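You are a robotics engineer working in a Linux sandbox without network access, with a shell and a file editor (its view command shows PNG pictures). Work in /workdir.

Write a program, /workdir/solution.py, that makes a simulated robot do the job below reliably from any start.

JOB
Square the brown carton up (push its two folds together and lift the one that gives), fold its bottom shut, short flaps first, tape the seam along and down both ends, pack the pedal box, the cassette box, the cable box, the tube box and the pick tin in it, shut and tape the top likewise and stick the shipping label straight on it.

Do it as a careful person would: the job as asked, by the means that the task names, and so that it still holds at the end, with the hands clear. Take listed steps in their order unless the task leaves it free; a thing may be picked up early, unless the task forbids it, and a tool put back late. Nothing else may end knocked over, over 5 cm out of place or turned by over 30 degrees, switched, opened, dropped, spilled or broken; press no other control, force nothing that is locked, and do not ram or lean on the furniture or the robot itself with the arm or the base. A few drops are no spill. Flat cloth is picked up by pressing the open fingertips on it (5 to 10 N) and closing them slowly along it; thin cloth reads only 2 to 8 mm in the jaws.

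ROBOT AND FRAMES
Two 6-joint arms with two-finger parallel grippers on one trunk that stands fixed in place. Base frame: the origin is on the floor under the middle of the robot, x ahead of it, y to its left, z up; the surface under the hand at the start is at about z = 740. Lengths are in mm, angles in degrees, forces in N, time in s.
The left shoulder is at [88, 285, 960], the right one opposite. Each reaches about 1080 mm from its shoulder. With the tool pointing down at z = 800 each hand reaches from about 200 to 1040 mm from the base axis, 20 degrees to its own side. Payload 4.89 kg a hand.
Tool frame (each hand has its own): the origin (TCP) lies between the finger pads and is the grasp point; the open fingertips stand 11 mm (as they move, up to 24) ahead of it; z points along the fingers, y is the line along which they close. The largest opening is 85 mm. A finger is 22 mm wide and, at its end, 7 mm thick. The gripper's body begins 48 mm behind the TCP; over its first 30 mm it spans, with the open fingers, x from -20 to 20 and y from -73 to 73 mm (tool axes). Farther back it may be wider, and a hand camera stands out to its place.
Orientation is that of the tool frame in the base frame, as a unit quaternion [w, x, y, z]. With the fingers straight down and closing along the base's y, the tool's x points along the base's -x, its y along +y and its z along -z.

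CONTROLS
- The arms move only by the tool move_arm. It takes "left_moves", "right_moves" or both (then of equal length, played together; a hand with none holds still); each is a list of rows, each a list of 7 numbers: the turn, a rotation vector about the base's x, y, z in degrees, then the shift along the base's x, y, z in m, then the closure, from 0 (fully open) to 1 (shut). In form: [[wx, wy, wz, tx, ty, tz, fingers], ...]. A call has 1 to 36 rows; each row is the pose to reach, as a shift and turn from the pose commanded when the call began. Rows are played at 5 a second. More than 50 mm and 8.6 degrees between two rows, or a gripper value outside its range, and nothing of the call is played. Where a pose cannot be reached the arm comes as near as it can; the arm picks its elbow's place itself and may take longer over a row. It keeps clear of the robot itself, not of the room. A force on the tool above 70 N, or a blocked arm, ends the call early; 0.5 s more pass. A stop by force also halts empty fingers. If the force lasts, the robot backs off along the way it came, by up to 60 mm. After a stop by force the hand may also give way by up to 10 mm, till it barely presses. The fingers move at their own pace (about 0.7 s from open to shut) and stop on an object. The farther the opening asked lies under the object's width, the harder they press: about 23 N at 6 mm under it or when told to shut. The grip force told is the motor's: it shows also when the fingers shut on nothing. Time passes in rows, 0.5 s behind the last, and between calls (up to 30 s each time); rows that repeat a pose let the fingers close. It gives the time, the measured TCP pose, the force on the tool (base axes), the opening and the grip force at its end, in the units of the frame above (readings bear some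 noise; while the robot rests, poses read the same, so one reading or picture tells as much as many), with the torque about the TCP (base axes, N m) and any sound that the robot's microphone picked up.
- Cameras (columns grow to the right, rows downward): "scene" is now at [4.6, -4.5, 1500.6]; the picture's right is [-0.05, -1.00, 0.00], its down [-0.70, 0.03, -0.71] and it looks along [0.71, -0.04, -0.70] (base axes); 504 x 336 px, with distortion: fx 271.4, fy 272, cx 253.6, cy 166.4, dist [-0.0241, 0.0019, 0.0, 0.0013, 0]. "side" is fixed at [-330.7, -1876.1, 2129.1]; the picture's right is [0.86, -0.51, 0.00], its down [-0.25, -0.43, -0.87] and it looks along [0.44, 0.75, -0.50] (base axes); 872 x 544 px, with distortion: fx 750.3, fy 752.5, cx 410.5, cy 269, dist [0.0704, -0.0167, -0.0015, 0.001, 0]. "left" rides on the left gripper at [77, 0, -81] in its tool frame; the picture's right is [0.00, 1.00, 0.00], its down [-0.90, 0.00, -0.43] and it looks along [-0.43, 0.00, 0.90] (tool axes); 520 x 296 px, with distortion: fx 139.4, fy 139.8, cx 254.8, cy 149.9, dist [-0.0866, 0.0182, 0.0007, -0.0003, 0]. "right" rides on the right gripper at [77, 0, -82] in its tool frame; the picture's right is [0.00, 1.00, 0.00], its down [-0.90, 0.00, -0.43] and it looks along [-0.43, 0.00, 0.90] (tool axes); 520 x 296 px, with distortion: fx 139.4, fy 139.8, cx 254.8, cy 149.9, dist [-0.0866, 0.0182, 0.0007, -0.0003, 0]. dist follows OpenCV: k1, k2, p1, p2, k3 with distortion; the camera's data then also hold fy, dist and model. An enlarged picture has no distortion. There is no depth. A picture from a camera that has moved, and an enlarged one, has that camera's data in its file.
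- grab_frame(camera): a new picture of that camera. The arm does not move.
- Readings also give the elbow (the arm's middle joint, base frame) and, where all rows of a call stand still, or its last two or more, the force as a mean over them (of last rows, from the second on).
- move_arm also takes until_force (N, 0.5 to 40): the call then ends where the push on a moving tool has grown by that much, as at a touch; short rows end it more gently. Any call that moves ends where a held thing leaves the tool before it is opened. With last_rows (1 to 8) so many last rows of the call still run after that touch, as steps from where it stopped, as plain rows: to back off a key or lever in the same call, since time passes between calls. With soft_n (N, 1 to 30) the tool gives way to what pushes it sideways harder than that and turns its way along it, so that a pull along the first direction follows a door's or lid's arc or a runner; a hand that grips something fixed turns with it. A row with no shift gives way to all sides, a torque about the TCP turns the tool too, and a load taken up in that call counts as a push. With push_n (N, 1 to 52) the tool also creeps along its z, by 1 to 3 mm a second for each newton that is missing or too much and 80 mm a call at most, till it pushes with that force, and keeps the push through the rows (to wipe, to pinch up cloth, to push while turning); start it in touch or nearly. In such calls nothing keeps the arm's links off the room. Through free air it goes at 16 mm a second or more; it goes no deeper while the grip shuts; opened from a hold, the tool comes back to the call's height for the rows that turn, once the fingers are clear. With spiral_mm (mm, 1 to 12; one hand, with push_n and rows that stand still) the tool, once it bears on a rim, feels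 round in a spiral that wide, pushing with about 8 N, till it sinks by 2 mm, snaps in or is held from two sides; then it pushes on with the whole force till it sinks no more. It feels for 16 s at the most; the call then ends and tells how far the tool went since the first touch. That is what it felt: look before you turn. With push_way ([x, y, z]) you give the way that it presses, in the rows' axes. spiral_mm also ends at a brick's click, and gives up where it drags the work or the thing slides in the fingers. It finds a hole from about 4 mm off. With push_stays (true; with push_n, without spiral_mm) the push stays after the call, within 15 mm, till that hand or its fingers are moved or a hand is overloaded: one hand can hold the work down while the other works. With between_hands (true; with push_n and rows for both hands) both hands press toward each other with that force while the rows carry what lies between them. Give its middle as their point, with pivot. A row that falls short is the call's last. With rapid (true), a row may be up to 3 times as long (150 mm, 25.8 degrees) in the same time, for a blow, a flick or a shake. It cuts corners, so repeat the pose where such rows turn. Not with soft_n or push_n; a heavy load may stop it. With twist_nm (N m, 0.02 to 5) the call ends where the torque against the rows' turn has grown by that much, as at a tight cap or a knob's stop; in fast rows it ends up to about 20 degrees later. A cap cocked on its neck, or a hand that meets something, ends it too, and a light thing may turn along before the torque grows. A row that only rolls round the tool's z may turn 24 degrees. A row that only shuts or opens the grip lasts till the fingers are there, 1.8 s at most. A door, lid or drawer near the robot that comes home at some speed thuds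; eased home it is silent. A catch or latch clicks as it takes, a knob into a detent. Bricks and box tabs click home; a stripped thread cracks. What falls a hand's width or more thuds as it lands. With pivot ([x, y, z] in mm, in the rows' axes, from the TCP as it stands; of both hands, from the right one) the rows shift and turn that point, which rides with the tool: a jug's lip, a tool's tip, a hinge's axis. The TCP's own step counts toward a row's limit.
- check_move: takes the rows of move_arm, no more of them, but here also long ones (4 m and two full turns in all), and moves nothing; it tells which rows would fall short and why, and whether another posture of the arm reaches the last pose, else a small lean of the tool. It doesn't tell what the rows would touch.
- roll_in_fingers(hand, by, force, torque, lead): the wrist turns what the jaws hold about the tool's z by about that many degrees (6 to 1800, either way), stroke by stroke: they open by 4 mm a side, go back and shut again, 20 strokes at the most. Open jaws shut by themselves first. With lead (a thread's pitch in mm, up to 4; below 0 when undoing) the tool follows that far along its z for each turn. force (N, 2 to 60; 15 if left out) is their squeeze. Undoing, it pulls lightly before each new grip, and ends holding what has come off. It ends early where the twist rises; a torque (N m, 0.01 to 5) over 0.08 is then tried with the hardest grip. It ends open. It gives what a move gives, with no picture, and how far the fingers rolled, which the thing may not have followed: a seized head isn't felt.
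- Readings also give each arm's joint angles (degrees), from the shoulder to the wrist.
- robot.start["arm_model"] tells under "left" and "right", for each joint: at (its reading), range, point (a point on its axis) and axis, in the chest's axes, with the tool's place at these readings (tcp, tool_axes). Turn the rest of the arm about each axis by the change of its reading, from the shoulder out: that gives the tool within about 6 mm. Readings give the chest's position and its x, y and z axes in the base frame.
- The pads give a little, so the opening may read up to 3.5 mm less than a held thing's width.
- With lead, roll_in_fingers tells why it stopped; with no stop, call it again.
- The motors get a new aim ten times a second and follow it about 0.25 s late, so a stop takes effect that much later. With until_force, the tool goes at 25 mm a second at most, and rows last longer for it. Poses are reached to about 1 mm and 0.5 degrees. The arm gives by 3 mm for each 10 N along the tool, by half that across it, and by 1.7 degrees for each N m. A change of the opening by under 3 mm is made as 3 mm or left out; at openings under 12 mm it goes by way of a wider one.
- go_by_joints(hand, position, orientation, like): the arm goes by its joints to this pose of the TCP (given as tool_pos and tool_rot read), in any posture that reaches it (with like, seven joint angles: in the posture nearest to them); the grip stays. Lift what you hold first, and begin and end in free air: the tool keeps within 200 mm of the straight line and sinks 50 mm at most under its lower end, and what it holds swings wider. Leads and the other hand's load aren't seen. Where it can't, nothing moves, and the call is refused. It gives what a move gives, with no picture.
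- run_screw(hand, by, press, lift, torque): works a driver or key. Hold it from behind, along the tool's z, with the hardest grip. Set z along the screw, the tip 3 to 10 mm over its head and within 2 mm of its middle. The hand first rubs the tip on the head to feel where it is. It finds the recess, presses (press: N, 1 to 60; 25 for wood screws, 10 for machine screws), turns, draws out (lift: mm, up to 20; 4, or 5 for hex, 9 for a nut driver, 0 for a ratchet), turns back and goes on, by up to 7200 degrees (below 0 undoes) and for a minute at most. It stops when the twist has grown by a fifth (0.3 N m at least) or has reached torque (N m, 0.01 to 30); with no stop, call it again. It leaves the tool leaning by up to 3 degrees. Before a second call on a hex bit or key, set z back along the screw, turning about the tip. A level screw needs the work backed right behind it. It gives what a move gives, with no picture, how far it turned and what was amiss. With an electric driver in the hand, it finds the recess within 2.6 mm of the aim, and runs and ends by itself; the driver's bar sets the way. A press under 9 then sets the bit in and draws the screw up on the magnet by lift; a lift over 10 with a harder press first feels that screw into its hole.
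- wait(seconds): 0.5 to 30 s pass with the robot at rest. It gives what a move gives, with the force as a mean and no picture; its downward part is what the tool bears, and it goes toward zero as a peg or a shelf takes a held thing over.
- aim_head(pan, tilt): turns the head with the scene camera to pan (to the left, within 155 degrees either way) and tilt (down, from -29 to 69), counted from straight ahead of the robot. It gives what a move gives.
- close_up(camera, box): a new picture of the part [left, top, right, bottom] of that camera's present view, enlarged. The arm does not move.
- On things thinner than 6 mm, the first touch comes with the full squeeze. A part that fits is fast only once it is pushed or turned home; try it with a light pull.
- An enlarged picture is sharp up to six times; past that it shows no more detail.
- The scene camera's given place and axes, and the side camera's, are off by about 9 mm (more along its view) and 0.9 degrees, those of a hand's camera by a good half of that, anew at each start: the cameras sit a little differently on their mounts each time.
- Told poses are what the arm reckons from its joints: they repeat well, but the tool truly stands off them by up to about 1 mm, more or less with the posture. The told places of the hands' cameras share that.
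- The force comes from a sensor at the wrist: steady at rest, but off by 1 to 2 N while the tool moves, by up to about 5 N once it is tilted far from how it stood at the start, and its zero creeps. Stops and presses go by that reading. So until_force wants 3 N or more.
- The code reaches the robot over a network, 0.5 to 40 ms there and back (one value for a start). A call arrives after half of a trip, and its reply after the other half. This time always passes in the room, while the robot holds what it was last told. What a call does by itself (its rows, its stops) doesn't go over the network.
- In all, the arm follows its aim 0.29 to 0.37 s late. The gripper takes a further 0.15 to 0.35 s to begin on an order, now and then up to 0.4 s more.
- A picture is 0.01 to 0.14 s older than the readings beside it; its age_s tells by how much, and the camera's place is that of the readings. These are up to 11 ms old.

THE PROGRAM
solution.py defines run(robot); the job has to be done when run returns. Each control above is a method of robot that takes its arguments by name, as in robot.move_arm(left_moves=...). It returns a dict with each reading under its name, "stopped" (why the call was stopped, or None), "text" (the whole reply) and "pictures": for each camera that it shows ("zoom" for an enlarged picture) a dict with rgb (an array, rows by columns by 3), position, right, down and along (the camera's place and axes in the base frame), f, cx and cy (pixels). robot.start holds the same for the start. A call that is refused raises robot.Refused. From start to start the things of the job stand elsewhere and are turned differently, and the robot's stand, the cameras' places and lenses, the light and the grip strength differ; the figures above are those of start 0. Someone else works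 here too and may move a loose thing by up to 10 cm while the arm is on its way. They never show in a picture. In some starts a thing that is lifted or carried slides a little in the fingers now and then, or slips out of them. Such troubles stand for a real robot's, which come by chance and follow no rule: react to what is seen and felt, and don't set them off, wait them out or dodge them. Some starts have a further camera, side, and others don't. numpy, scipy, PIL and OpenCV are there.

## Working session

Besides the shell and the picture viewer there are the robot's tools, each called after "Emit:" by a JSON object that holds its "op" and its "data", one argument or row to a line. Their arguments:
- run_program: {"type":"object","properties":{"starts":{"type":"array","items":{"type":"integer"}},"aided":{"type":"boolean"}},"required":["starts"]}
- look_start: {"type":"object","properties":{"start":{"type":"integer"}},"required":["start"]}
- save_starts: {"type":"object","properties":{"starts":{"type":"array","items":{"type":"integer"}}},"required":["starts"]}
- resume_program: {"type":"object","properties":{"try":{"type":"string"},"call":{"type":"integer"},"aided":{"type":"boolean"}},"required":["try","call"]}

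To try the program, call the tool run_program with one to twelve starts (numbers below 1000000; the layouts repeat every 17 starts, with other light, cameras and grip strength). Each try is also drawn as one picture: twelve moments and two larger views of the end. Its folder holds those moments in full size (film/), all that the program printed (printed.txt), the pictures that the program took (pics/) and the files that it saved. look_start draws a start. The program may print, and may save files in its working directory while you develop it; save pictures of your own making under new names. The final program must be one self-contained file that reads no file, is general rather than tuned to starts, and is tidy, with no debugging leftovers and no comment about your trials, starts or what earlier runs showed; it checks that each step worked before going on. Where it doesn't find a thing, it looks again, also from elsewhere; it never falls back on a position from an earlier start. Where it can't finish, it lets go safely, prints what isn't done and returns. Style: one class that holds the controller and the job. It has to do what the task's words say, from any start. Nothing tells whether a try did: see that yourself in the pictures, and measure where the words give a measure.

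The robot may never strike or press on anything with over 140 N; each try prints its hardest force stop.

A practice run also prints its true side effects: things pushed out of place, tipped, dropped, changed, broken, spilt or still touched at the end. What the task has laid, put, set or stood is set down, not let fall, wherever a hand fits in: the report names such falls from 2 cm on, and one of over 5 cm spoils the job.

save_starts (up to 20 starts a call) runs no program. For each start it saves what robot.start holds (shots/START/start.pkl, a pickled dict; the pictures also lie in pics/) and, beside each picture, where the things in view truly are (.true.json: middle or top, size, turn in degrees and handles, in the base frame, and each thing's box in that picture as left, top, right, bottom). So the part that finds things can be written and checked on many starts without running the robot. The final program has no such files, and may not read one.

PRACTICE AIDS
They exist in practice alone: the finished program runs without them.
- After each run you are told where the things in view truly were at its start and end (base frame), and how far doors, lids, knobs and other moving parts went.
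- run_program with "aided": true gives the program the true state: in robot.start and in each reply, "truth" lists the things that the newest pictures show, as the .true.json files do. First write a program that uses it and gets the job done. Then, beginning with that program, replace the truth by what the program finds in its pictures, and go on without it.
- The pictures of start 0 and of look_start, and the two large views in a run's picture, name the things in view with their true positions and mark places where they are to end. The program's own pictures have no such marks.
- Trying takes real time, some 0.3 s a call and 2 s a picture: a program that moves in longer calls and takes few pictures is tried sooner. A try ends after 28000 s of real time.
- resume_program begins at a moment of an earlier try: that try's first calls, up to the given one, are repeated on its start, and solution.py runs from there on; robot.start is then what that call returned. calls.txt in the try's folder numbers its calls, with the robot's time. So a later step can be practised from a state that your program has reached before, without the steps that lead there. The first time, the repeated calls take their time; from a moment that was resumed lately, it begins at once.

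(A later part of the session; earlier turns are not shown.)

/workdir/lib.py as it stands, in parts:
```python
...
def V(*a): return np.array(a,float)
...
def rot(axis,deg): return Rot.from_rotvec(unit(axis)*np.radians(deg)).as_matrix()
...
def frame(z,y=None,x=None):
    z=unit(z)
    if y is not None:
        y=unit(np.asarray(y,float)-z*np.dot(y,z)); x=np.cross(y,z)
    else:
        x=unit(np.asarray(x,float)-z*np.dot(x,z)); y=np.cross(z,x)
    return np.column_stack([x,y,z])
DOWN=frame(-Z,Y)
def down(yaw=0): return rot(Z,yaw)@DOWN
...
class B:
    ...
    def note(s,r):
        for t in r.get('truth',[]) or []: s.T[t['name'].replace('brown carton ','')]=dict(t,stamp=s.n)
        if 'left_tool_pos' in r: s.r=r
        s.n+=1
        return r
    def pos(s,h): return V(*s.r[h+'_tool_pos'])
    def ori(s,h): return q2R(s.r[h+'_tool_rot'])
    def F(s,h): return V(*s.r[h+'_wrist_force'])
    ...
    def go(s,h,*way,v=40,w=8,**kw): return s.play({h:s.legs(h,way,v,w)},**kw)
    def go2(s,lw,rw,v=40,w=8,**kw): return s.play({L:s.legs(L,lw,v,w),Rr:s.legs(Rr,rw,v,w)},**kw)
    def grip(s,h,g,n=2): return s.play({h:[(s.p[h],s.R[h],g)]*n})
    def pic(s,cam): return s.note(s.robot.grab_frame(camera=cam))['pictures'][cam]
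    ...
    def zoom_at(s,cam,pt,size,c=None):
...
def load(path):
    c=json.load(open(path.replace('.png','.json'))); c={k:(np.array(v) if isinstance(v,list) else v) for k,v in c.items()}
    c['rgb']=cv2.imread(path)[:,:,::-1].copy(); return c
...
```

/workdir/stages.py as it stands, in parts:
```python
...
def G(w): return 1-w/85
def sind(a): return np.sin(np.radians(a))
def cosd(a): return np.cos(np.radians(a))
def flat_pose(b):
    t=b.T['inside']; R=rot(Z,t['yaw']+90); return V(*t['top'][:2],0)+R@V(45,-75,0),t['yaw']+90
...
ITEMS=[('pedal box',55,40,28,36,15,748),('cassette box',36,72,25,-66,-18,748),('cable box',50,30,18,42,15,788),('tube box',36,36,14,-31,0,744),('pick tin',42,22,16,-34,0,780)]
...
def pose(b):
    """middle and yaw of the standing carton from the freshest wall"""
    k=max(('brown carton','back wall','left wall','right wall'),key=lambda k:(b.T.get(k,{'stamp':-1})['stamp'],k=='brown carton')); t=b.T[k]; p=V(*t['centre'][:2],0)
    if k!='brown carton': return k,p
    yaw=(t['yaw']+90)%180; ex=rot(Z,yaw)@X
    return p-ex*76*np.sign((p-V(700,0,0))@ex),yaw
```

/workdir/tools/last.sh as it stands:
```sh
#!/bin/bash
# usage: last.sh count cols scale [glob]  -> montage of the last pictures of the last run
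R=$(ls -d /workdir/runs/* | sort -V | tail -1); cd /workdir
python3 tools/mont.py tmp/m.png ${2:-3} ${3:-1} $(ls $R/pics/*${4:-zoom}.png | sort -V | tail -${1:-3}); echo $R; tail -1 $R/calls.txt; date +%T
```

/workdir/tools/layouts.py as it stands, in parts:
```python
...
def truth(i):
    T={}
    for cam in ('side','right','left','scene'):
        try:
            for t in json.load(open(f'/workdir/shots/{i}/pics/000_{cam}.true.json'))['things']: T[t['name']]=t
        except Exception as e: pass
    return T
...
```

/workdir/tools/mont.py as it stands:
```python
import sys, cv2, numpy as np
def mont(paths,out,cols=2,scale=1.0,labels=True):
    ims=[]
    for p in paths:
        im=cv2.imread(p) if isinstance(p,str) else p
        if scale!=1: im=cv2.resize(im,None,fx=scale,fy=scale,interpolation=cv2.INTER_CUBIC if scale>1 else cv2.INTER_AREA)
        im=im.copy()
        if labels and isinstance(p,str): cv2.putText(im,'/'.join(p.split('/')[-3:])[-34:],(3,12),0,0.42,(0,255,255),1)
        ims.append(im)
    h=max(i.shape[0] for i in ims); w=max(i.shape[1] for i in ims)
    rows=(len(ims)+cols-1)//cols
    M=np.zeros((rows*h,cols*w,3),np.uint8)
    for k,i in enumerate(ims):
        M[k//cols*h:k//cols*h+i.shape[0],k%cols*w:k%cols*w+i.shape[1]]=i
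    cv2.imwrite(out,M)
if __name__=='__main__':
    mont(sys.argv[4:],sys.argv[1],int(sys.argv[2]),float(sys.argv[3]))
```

Emit:
{"op": "resume_program", "data": {
  "try": "043_start0",
  "call": 163,
  "aided": true
}}

```text
start 0: the program ran to its end; ended at 436 s after 19 calls; force stops 0; side effects: wj label is still touched; picture: runs/045_start0/film.png
truly, at the start (base frame, mm): pedal box middle [830.0, 388.0, 764.0], turned -84.0 degrees; brown carton inside top [718.0, 59.0, 818.0], turned -93.0 degrees; cassette box middle [740.0, 383.0, 780.0], turned -89.0 degrees; cable box middle [645.0, 387.0, 759.0], turned -83.0 degrees; tube box middle [807.0, 275.0, 762.0], turned 1.0 degrees; pick tin middle [667.0, 273.0, 755.0], turned 7.0 degrees; shipping label middle [735.0, -451.0, 815.0], turned -74.0 degrees; brown carton right bottom flap middle [670.0, -124.0, 744.0], turned to -0.0 degrees (shut 90.0, open 0.0); brown carton back bottom flap middle [667.0, -89.0, 751.0], turned to 0.0 degrees (shut 90.0, open 0.0); red tape gun middle [756.0, -267.0, 769.0], turned -5.0 degrees; brown carton back wall middle [756.0, -93.0, 751.0], turned to 178.0 degrees (shut 90.0, open 0.0); white order tray middle [738.0, 343.0, 746.0], turned -87.0 degrees; brown carton back top flap middle [845.0, -97.0, 751.0], turned to 0.0 degrees (shut 90.0, open 0.0); brown carton front bottom flap middle [674.0, 61.0, 742.0], turned to 0.0 degrees (shut 90.0, open 0.0); label feeder middle [738.0, -451.0, 777.0], turned -74.0 degrees; brown carton left bottom flap middle [680.0, 96.0, 748.0], turned to 0.0 degrees (shut 90.0, open 0.0)
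truly, at the end (base frame, mm): brown carton middle [750.0, 61.0, 792.0], turned -40.0 degrees; shipping label middle [687.0, -466.0, 930.0], turned -74.0 degrees; label feeder middle [738.0, -451.0, 777.0], turned -74.0 degrees; white order tray middle [738.0, 343.0, 746.0], turned -87.0 degrees; brown carton left top flap middle [645.0, 50.0, 839.0], turned to 89.8 degrees (shut 90.0, open 0.0); brown carton front top flap middle [726.0, 32.0, 843.0], turned to 90.1 degrees (shut 90.0, open 0.0); brown carton left wall middle [615.0, 74.0, 792.0], turned to 89.8 degrees (shut 90.0, open 0.0); red tape gun middle [758.0, -270.0, 769.0], turned -6.0 degrees; brown carton back top flap middle [676.0, -27.0, 843.0], turned to 90.0 degrees (shut 90.0, open 0.0); brown carton right top flap middle [757.0, -45.0, 839.0], turned to 89.8 degrees (shut 90.0, open 0.0); brown carton back wall middle [652.0, -57.0, 793.0], turned to 90.2 degrees (shut 90.0, open 0.0); brown carton right wall middle [786.0, -70.0, 792.0], turned to 89.8 degrees (shut 90.0, open 0.0)
truly, parts that move: brown carton right bottom flap turns from 90 (shut) to 0 (open) degrees: -0 at the start, -0 to -0 on the way, -0 at the end; brown carton back bottom flap turns from 90 (shut) to 0 (open) degrees: 0 at the start, 0 to 89.9 on the way, 89.9 at the end; brown carton back wall turns from 90 (shut) to 0 (open) degrees: 178 at the start, 90.2 to 178 on the way, 90.2 at the end; brown carton back top flap turns from 90 (shut) to 0 (open) degrees: 0 at the start, 0 to 90.1 on the way, 90 at the end; brown carton front bottom flap turns from 90 (shut) to 0 (open) degrees: 0 at the start, 0 to 0 on the way, 0 at the end; brown carton left bottom flap turns from 90 (shut) to 0 (open) degrees: 0 at the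 start, 0 to 0 on the way, 0 at the end; brown carton front top flap turns from 90 (shut) to 0 (open) degrees: 90.1 at the start, 90.1 to 90.1 on the way, 90.1 at the end; brown carton left top flap turns from 90 (shut) to 0 (open) degrees: 89.8 at the start, 89.8 to 89.8 on the way, 89.8 at the end
.5 991.8] F[0.  0.3 0.2] w0.0 | r p[ 706.9 -281.1  771.1] F[-1.1  1.7 -2.9] w22.1 STOP
    {'front T': 90, 'left T': 90, 'left wall': 90, 'back T': 90, 'right T': 90, 'back B': 90, 'back wall': 90, 'right wall': 90} {'brown carton': ([750.0, 61.0, 792.0], -40.0, 90)}
[7] t=423.2/58 before | l p[699.1 299.5 991.8] F[ 0.8  0.4 -0.5] w0.0 | r p[ 615.4 -484.5  842.4] F[-0.4  0.   0.4] w24.0
[9] t=424.9/61 at | l p[699.1 299.5 991.8] F[ 0.8  0.4 -0.4] w0.0 | r p[ 655.3 -473.4  823.6] F[-1.   0.3  0.2] w24.0
[11] t=427.4/64 pinched | l p[698.9 299.6 991.9] F[ 0.6  0.4 -0.5] w0.0 | r p[ 656.1 -473.1  828.3] F[ 3.   2.1 11.5] w1.9
[13] t=428.5/66 lift 10 | l p[698.9 299.4 992. ] F[ 0.4  0.5 -0.3] w0.0 | r p[ 653.8 -474.1  833.4] F[-0.8  0.5 -0.1] w0.3
head pan, tilt: [-2.8, 44.6] {'name': 'shipping label', 'centre': [734.0, -452.0, 823.0], 'size': [70.0, 160.0, 0.0], 'yaw': -74.0, 'tilt': 0, 'foot_top_z': [815.0, 832.0], 'stamp': 13} {'name': 'label feeder', 'centre': [738.0, -451.0, 777.0], 'size': [120.0, 118.0, 75.0], 'yaw': -74.0, 'tilt': 0, 'foot_top_z': [740.0, 815.0], 'stamp': 13}
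[14] t=430.4/69 lift 40 | l p[699.1 299.5 991.8] F[ 0.3  0.5 -0.1] w0.0 | r p[ 650.4 -474.8  863.5] F[-0.7  0.5 -0.3] w0.3
head pan, tilt: [-2.8, 44.6] {'name': 'shipping label', 'centre': [728.0, -454.0, 838.0], 'size': [70.0, 160.0, 0.0], 'yaw': -74.0, 'tilt': 19, 'foot_top_z': [814.0, 862.0], 'stamp': 14} {'name': 'label feeder', 'centre': [738.0, -451.0, 777.0], 'size': [120.0, 118.0, 75.0], 'yaw': -74.0, 'tilt': 0, 'foot_top_z': [740.0, 815.0], 'stamp': 14}
[16] t=433.2/74 lift 100 | l p[699.  299.4 991.9] F[ 0.5  0.5 -0.4] w0.0 | r p[ 644.5 -476.6  923.3] F[-1.   0.3 -0.8] w0.3
head pan, tilt: [-2.8, 44.6] {'name': 'shipping label', 'centre': [705.0, -460.0, 868.0], 'size': [70.0, 160.0, 0.0], 'yaw': -74.0, 'tilt': 48, 'foot_top_z': [815.0, 921.0], 'stamp': 16} {'name': 'label feeder', 'centre': [738.0, -451.0, 777.0], 'size': [120.0, 118.0, 75.0], 'yaw': -74.0, 'tilt': 0, 'foot_top_z': [740.0, 815.0], 'stamp': 16}
[18] t=436.4/78 lift 170 | l p[699.1 299.4 991.8] F[ 0.4  0.5 -0.3] w0.0 | r p[ 638.3 -478.6  993.2] F[-0.6  0.7 -0.2] w0.3
head pan, tilt: [-2.8, 44.6] {'name': 'shipping label', 'centre': [687.0, -466.0, 930.0], 'size': [70.0, 160.0, 0.0], 'yaw': -74.0, 'tilt': 60, 'foot_top_z': [868.0, 992.0], 'stamp': 18} {'name': 'label feeder', 'centre': [738.0, -451.0, 777.0], 'size': [120.0, 118.0, 75.0], 'yaw': -74.0, 'tilt': 0, 'foot_top_z': [740.0, 815.0], 'stamp': 18}
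```

```bash
cd /workdir && tools/last.sh 6 3 0.6
```

```text
/workdir/runs/045_start0
182 436.4 s close_up
05:06:05
```

View /workdir/tmp/m.png

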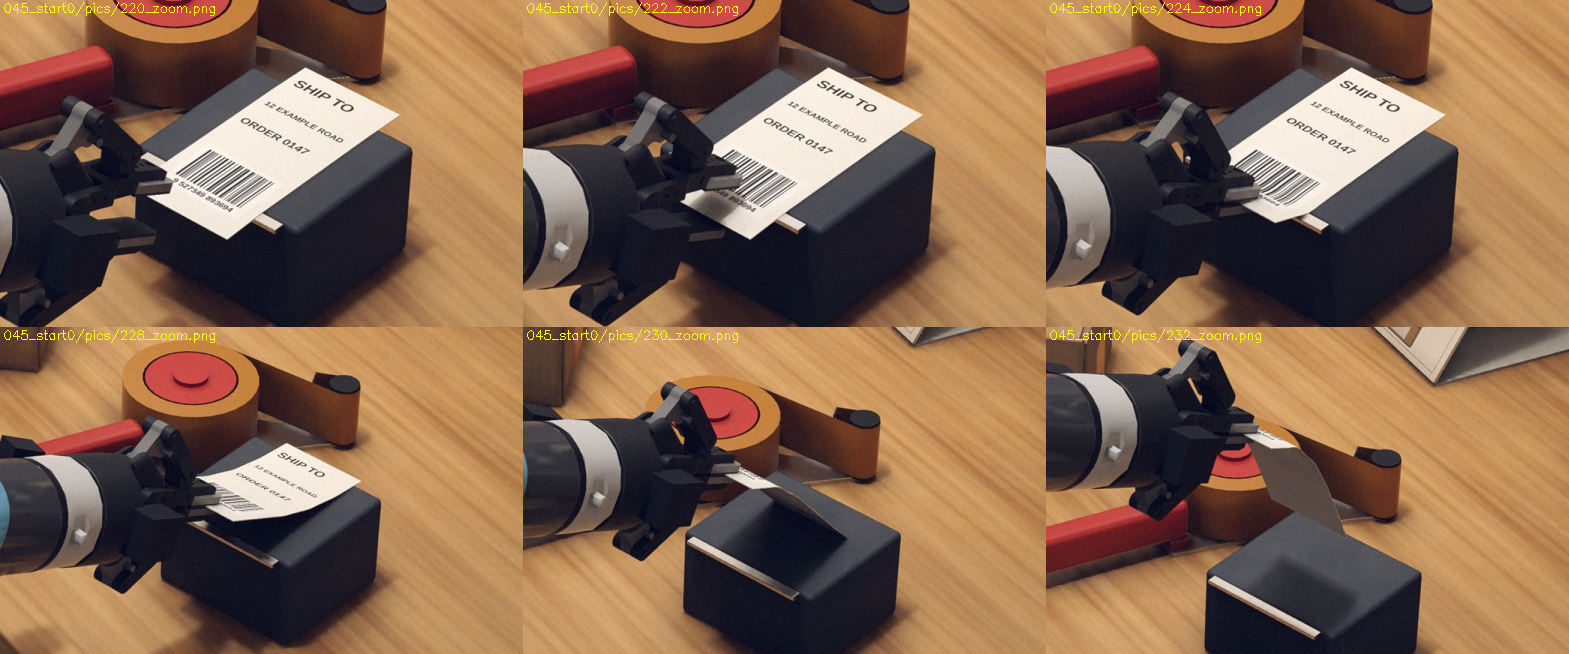

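```bash
cd /workdir
cat > solution.py <<'E'
import sys; sys.path.insert(0,'/workdir')
from stages import *
def tool(az,pitch,side=1): 
    z=rot(Z,az)@V(cosd(pitch),0,-sind(pitch)); return frame(z,x=rot(Z,az)@Y*side)
def run(robot,b=None):
    if b is None: b=B(robot)
    b.cams=pickle.load(open('/workdir/shots/0/start.pkl','rb'))['pictures']
    b.g[Rr]=1; b.g[L]=1
    c,yaw=V(701.1,2.8,847.5),50; Rz=rot(Z,yaw); R=tool(140,45)
    def P(s,h,g=1): return c+Rz@V(-36,s,h)-R[:,2]*24,R,g
    def lab(t):
        x=b.T['shipping label']; print(t,Rz.T@(V(*x['centre'])-c),x['yaw']-yaw,x['tilt'],V(*x['foot_top_z'])-847.5,b.n-x['stamp'],Rz.T@b.F(Rr),Rz.T@b.F(L),pose(b))
    b.go(Rr,(V(650,-400,1040),tool(50,45)),(V(700,-200,1040),tool(100,45)),P(25,160),v=25,w=5); lab('above'); b.zoom_at('side',c+Z*60,400)
    b.go(Rr,P(25,123),v=8); lab('touch'); b.zoom_at('side',c+Z*60,400)
    for a in (50,35,20,5):
        b.go(Rr,P(80-136*cosd(a),136*sind(a)),v=8); lab(a)
        if a in (35,5): b.zoom_at('side',c+Z*30,340)
    RL=Rz@rot(X,-15)@down(-90)
    def Q(s,h): return c+Rz@V(-36,s,h)-RL[:,2]*24,RL,1
    b.go(L,Q(50,100),Q(50,15)); b.go(L,Q(50,-1),v=5); lab('left presses')
    b.go(Rr,P(-56,14,G(12))); b.grip(Rr,G(12),2); lab('open'); b.zoom_at('side',c+Z*30,340)
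    b.go(Rr,P(-90,18,G(12)),v=5); lab('off'); b.zoom_at('side',c+Z*30,340)
    b.go(Rr,P(-120,80,G(12)));  lab('off2')
E
```

```text
(no output)
```

Emit:
{"op": "resume_program", "data": {
  "try": "045_start0",
  "call": 182,
  "aided": true
}}

```text
start 0: the program ran to its end; ended at 461 s after 18 calls; force stops 0; side effects: wj label is still touched; picture: runs/046_start0/film.png
truly, at the start (base frame, mm): pedal box middle [830.0, 388.0, 764.0], turned -84.0 degrees; brown carton inside top [718.0, 59.0, 818.0], turned -93.0 degrees; cassette box middle [740.0, 383.0, 780.0], turned -89.0 degrees; cable box middle [645.0, 387.0, 759.0], turned -83.0 degrees; tube box middle [807.0, 275.0, 762.0], turned 1.0 degrees; pick tin middle [667.0, 273.0, 755.0], turned 7.0 degrees; shipping label middle [735.0, -451.0, 815.0], turned -74.0 degrees; brown carton right bottom flap middle [670.0, -124.0, 744.0], turned to -0.0 degrees (shut 90.0, open 0.0); brown carton back bottom flap middle [667.0, -89.0, 751.0], turned to 0.0 degrees (shut 90.0, open 0.0); red tape gun middle [756.0, -267.0, 769.0], turned -5.0 degrees; brown carton back wall middle [756.0, -93.0, 751.0], turned to 178.0 degrees (shut 90.0, open 0.0); white order tray middle [738.0, 343.0, 746.0], turned -87.0 degrees; brown carton back top flap middle [845.0, -97.0, 751.0], turned to 0.0 degrees (shut 90.0, open 0.0); brown carton front bottom flap middle [674.0, 61.0, 742.0], turned to 0.0 degrees (shut 90.0, open 0.0); label feeder middle [738.0, -451.0, 777.0], turned -74.0 degrees; brown carton left bottom flap middle [680.0, 96.0, 748.0], turned to 0.0 degrees (shut 90.0, open 0.0)
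truly, at the end (base frame, mm): brown carton middle [750.0, 61.0, 792.0], turned -40.0 degrees; shipping label middle [678.0, -24.0, 845.0], turned 50.0 degrees; brown carton left top flap middle [644.0, 50.0, 839.0], turned to 89.7 degrees (shut 90.0, open 0.0); brown carton back top flap middle [676.0, -27.0, 843.0], turned to 89.9 degrees (shut 90.0, open 0.0); brown carton front top flap middle [726.0, 32.0, 843.0], turned to 90.0 degrees (shut 90.0, open 0.0); brown carton left wall middle [615.0, 74.0, 792.0], turned to 89.8 degrees (shut 90.0, open 0.0); brown carton back wall middle [651.0, -56.0, 792.0], turned to 90.2 degrees (shut 90.0, open 0.0); brown carton right top flap middle [757.0, -45.0, 839.0], turned to 89.7 degrees (shut 90.0, open 0.0); brown carton right wall middle [786.0, -70.0, 792.0], turned to 89.8 degrees (shut 90.0, open 0.0); red tape gun middle [758.0, -270.0, 769.0], turned -6.0 degrees; white order tray middle [738.0, 343.0, 746.0], turned -87.0 degrees; label feeder middle [738.0, -451.0, 777.0], turned -74.0 degrees; leaflet middle [1140.0, -48.0, 847.0], turned -96.0 degrees
truly, parts that move: brown carton right bottom flap turns from 90 (shut) to 0 (open) degrees: -0 at the start, -0 to -0 on the way, -0 at the end; brown carton back bottom flap turns from 90 (shut) to 0 (open) degrees: 0 at the start, 0 to 0 on the way, 0 at the end; brown carton back wall turns from 90 (shut) to 0 (open) degrees: 178 at the start, 90.2 to 178 on the way, 90.2 at the end; brown carton back top flap turns from 90 (shut) to 0 (open) degrees: 0 at the start, 0 to 90 on the way, 89.9 at the end; brown carton front bottom flap turns from 90 (shut) to 0 (open) degrees: 0 at the start, 0 to 0 on the way, 0 at the end; brown carton left bottom flap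 turns from 90 (shut) to 0 (open) degrees: 0 at the start, 0 to 0 on the way, 0 at the end; brown carton front top flap turns from 90 (shut) to 0 (open) degrees: 90.1 at the start, 90 to 90.1 on the way, 90 at the end; brown carton left top flap turns from 90 (shut) to 0 (open) degrees: 89.8 at the start, 89.7 to 89.8 on the way, 89.7 at the end
above [-35.   45.2 102.5] 0.0 69 [ 31.5 173.5] 1 [-0.6 -2.7  1.3] [ 0.1 -0.1  0. ] (array([701.1,   2.8,   0. ]), 50.0)
touch [-34.   48.6  66.5] 0.0 66 [ -2.5 136.5] 1 [-0.4 -2.6  2.1] [ 0.1 -0.1  0.1] (array([701.1,   2.8,   0. ]), 50.0)
50 [-35.5  31.7  57.5] 0.0 52 [ -2.5 117.5] 1 [-0.4 -2.4  1.2] [ 0.2 -0.1  0. ] (array([701.1,   2.8,   0. ]), 50.0)
35 [-36.   18.3  44.5] 0.0 38 [-2.5 91.5] 1 [-0.6 -2.6  2.1] [-0.  -0.1  0.1] (array([701.1,   2.8,   0. ]), 50.0)
20 [-35.4   8.3  28.5] 0.0 23 [-2.5 60.5] 1 [-0.8 -2.5  2.2] [0.1 0.2 0.2] (array([701.1,   2.8,   0. ]), 50.0)
5 [-35.    4.7  11.5] 0.0 0 [-2.5 25.5] 1 [-0.2 -5.1  2.6] [ 0.1 -0.   0.5] (array([701.1,   2.8,   0. ]), 50.0)
left presses [-34.9   6.1  11.5] 0.0 0 [-2.5 25.5] 1 [-1.1 -3.   1.7] [ 0.1 -0.   3. ] (array([701.1,   2.8,   0. ]), 50.0)
open [-35.1   3.3   9.5] 0.0 0 [-2.5 22.5] 1 [-1.2 -2.6  1.6] [-0.2 -0.2  3. ] (array([701.1,   2.8,   0. ]), 50.0)
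off [-35.4   0.5  -2.5] 0.0 0 [-2.5 -1.5] 1 [-0.9 -2.6  2.3] [-0.4  0.2  3.3] (array([701.1,   2.8,   0. ]), 50.0)
off2 [-35.4   0.5  -2.5] 0.0 0 [-2.5 -1.5] 1 [-0.7 -2.1  1.7] [-0.1  0.   3.4] (array([701.1,   2.8,   0. ]), 50.0)
```

```bash
cd /workdir && tools/last.sh 6 3 0.6
```

```text
/workdir/runs/046_start0
200 460.8 s move_arm
05:08:58
```

View /workdir/tmp/m.png

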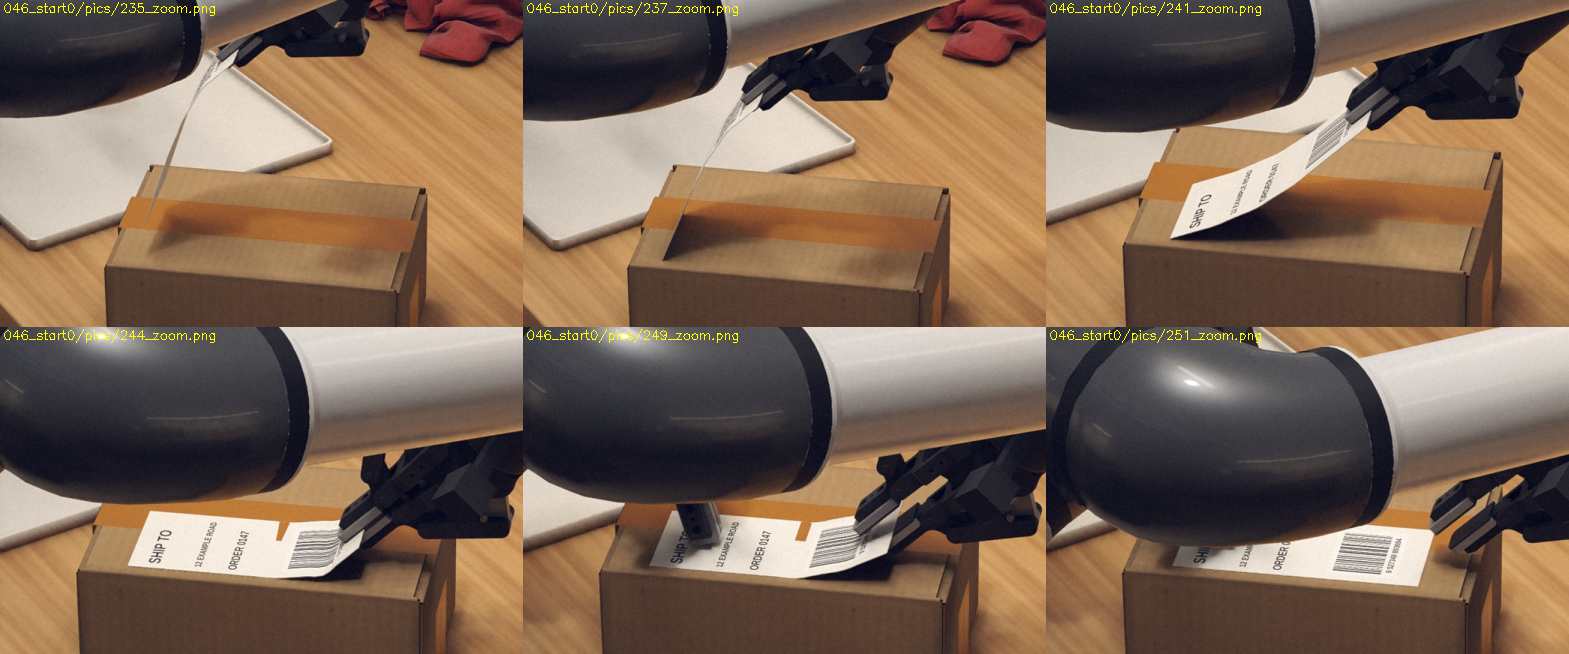

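```bash
cd /workdir
python3 - <<'E'
import cv2,numpy as np,sys
sys.path.insert(0,'tools'); from mont import mont
ims=[]
for i in range(17):
    im=cv2.imread(f'shots/{i}/pics/000_scene.png')[60:260,50:450].copy(); cv2.putText(im,str(i),(3,14),0,.5,(0,255,255),1); ims.append(im)
mont(ims,'tmp/m.png',4,1.0)
sys.path.insert(0,'tools'); from layouts import truth
import pickle
for i in range(17):
    T=truth(i); s=pickle.load(open(f'shots/{i}/start.pkl','rb'))
    print(i,T['shipping label']['centre'][2],s['left_tool_pos'],s['right_tool_pos'],s['head pan, tilt'],list(s['pictures']),[ (k,t['centre']) for k,t in T.items() if 'carton' not in k and 'box' not in k and k not in('pick tin','shipping label','label feeder','red tape gun','white order tray')])
E
```

```text
0 815.0 [668.1, 409.9, 1081.2] [608.1, -178.3, 1058.0] [-2.8, 44.6] ['scene', 'right', 'left', 'side'] []
1 815.0 [499.8, 369.4, 1015.3] [620.3, -91.2, 998.5] [-2.0, 43.0] ['scene', 'right', 'left', 'side'] []
2 815.0 [342.0, 677.3, 1033.0] [550.2, -110.3, 1004.6] [1.5, 43.5] ['scene', 'right', 'left', 'side'] []
3 815.0 [622.2, 385.9, 1104.0] [625.5, -211.1, 1057.2] [-3.7, 44.3] ['scene', 'right', 'left', 'side'] []
4 815.0 [527.4, 279.1, 1069.4] [569.8, -218.2, 1086.1] [-5.4, 49.1] ['scene', 'right', 'left', 'side'] []
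5 815.0 [628.2, 469.5, 1004.1] [657.6, -238.8, 1054.1] [-2.8, 47.6] ['scene', 'right', 'left', 'side'] []
6 815.0 [527.1, 408.0, 1043.9] [542.7, -139.7, 1055.1] [-3.7, 46.7] ['scene', 'right', 'left', 'side'] []
7 815.0 [512.2, 227.1, 1106.3] [569.1, -190.1, 1017.5] [-4.7, 38.5] ['scene', 'right', 'left', 'side'] []
8 815.0 [516.3, 217.7, 1069.9] [625.9, -190.4, 1070.7] [-5.3, 43.6] ['scene', 'right', 'left', 'side'] []
9 815.0 [551.4, 428.1, 1049.8] [557.7, -59.2, 1025.1] [4.4, 42.1] ['scene', 'right', 'left', 'side'] []
10 815.0 [582.4, 515.8, 1019.7] [554.4, -82.6, 1048.4] [-0.1, 44.9] ['scene', 'right', 'left', 'side'] []
11 815.0 [538.3, 312.7, 1079.7] [659.6, -183.7, 1016.4] [-5.8, 43.2] ['scene', 'right', 'left', 'side'] []
12 815.0 [654.6, 425.5, 1029.3] [614.6, -94.8, 1040.0] [-3.0, 44.6] ['scene', 'right', 'left', 'side'] []
13 815.0 [575.2, 260.0, 1066.0] [541.6, -144.9, 1058.8] [-6.2, 44.2] ['scene', 'right', 'left', 'side'] []
14 815.0 [484.6, 383.5, 1033.7] [551.0, -103.5, 1074.6] [5.6, 43.7] ['scene', 'right', 'left', 'side'] []
15 815.0 [599.5, 460.5, 1027.9] [606.0, -106.1, 1030.5] [4.6, 33.8] ['scene', 'right', 'left', 'side'] []
16 815.0 [526.5, 302.9, 1014.6] [529.0, -184.9, 1076.3] [-6.7, 33.8] ['scene', 'right', 'left', 'side'] []
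```

View /workdir/tmp/m.png

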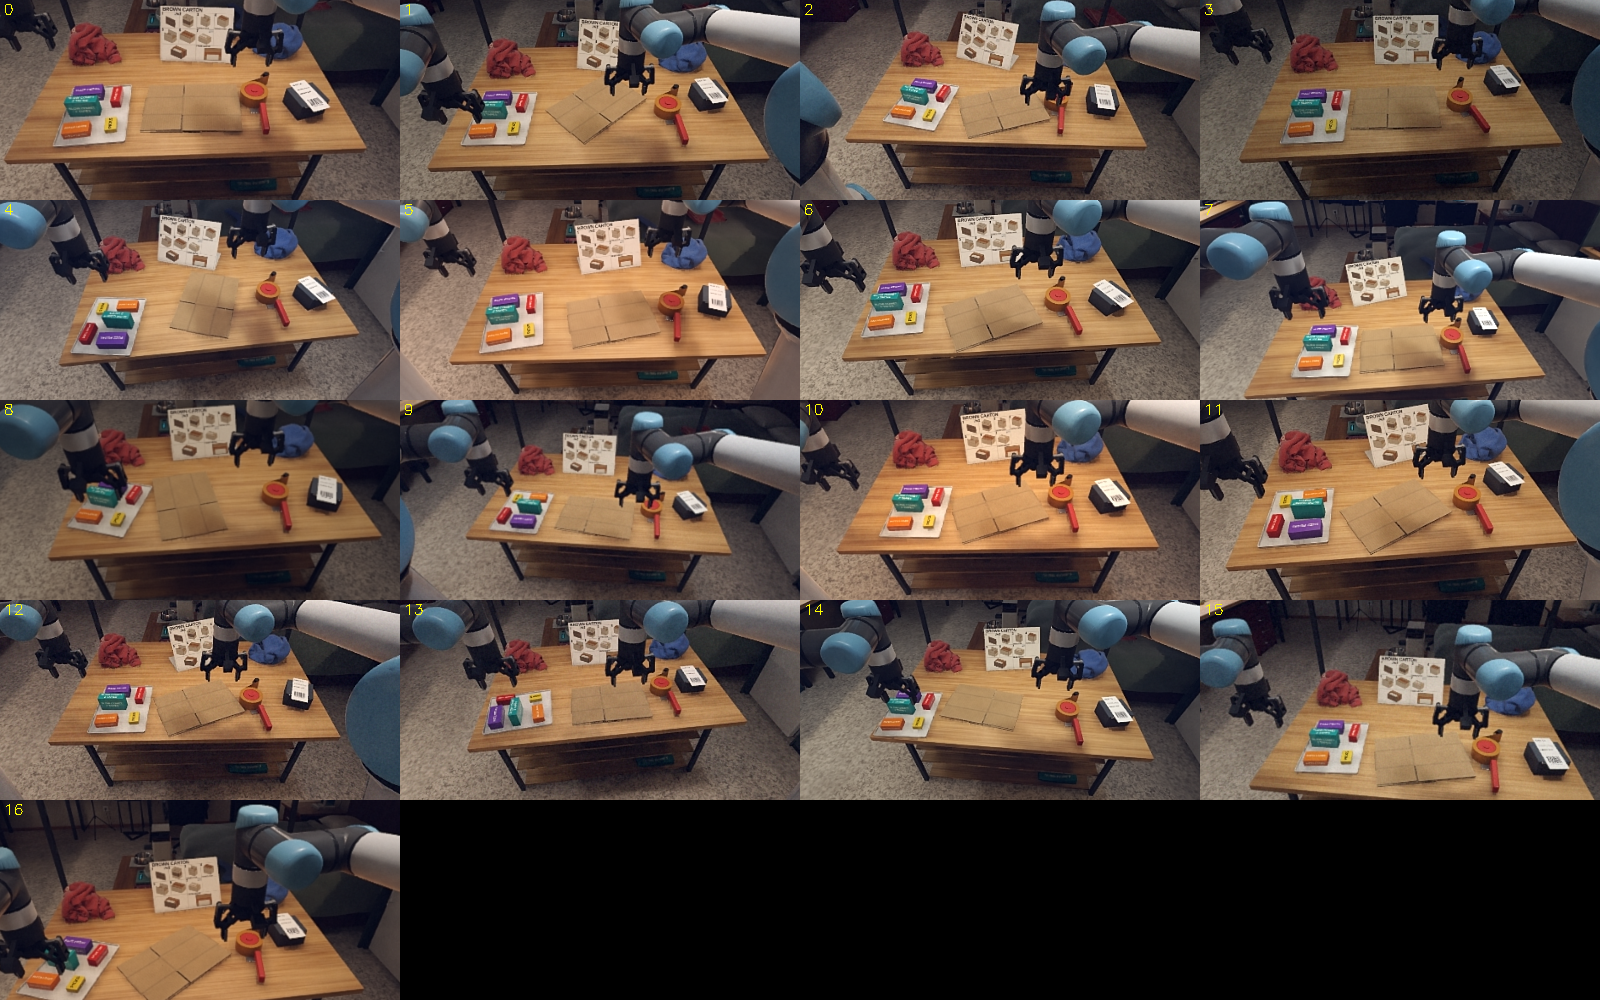

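```bash
cd /workdir && cat > solution.py <<'E'
import sys; sys.path.insert(0,'/workdir')
from stages import *
def run(robot):
    b=B(robot); D={}
    b.go2([(V(600,580,1080),DOWN)],[(V(600,-620,1080),DOWN)],v=50)
    b.note(robot.aim_head(pan=0,tilt=46)); sc=b.pic('scene'); b.cams={'scene':sc}; D['scene']=sc
    for k,y in (('L',400),('M',0),('R',-420)): D['scene'+k]=b.zoom_at('scene',V(730,y,760),640)
    items=np.mean([b.T[k[0]]['centre'] for k in ITEMS],0); lab=V(*b.T['shipping label']['centre']); D['T']=dict(b.T)
    D['sceneT']=b.zoom_at('scene',items,380); D['sceneF']=b.zoom_at('scene',lab,280)
    for i,(yaw,h,side) in enumerate([(-90,240,60),(-90,130,-30),(0,190,0),(90,130,-30),(90,240,60)]):
        R=down(yaw)
        b.go2(*[[(t+Z*h-R@V(50,side,0),R)] for t in (items,lab)],v=50)
        D[f'L{i}']=b.zoom_at(L,items,(h+81)*1.5); D[f'R{i}']=b.zoom_at(Rr,lab,(h+81)*1.1)
        D[f'pose{i}']={h:(b.pos(h),b.ori(h)) for h in (L,Rr)}
    c=flat_pose(b)[0]+Z*748
    b.go2([(V(600,580,1080),DOWN)],[(V(*lab[:2],1090),),(c+V(0,-30,340),DOWN)],v=50)
    D['C']=b.zoom_at(Rr,c,800); D['poseC']=(b.pos(Rr),b.ori(Rr)); D['T2']=dict(b.T)
    pickle.dump(D,open('data.pkl','wb'))
E
```

```text
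(no output)
```

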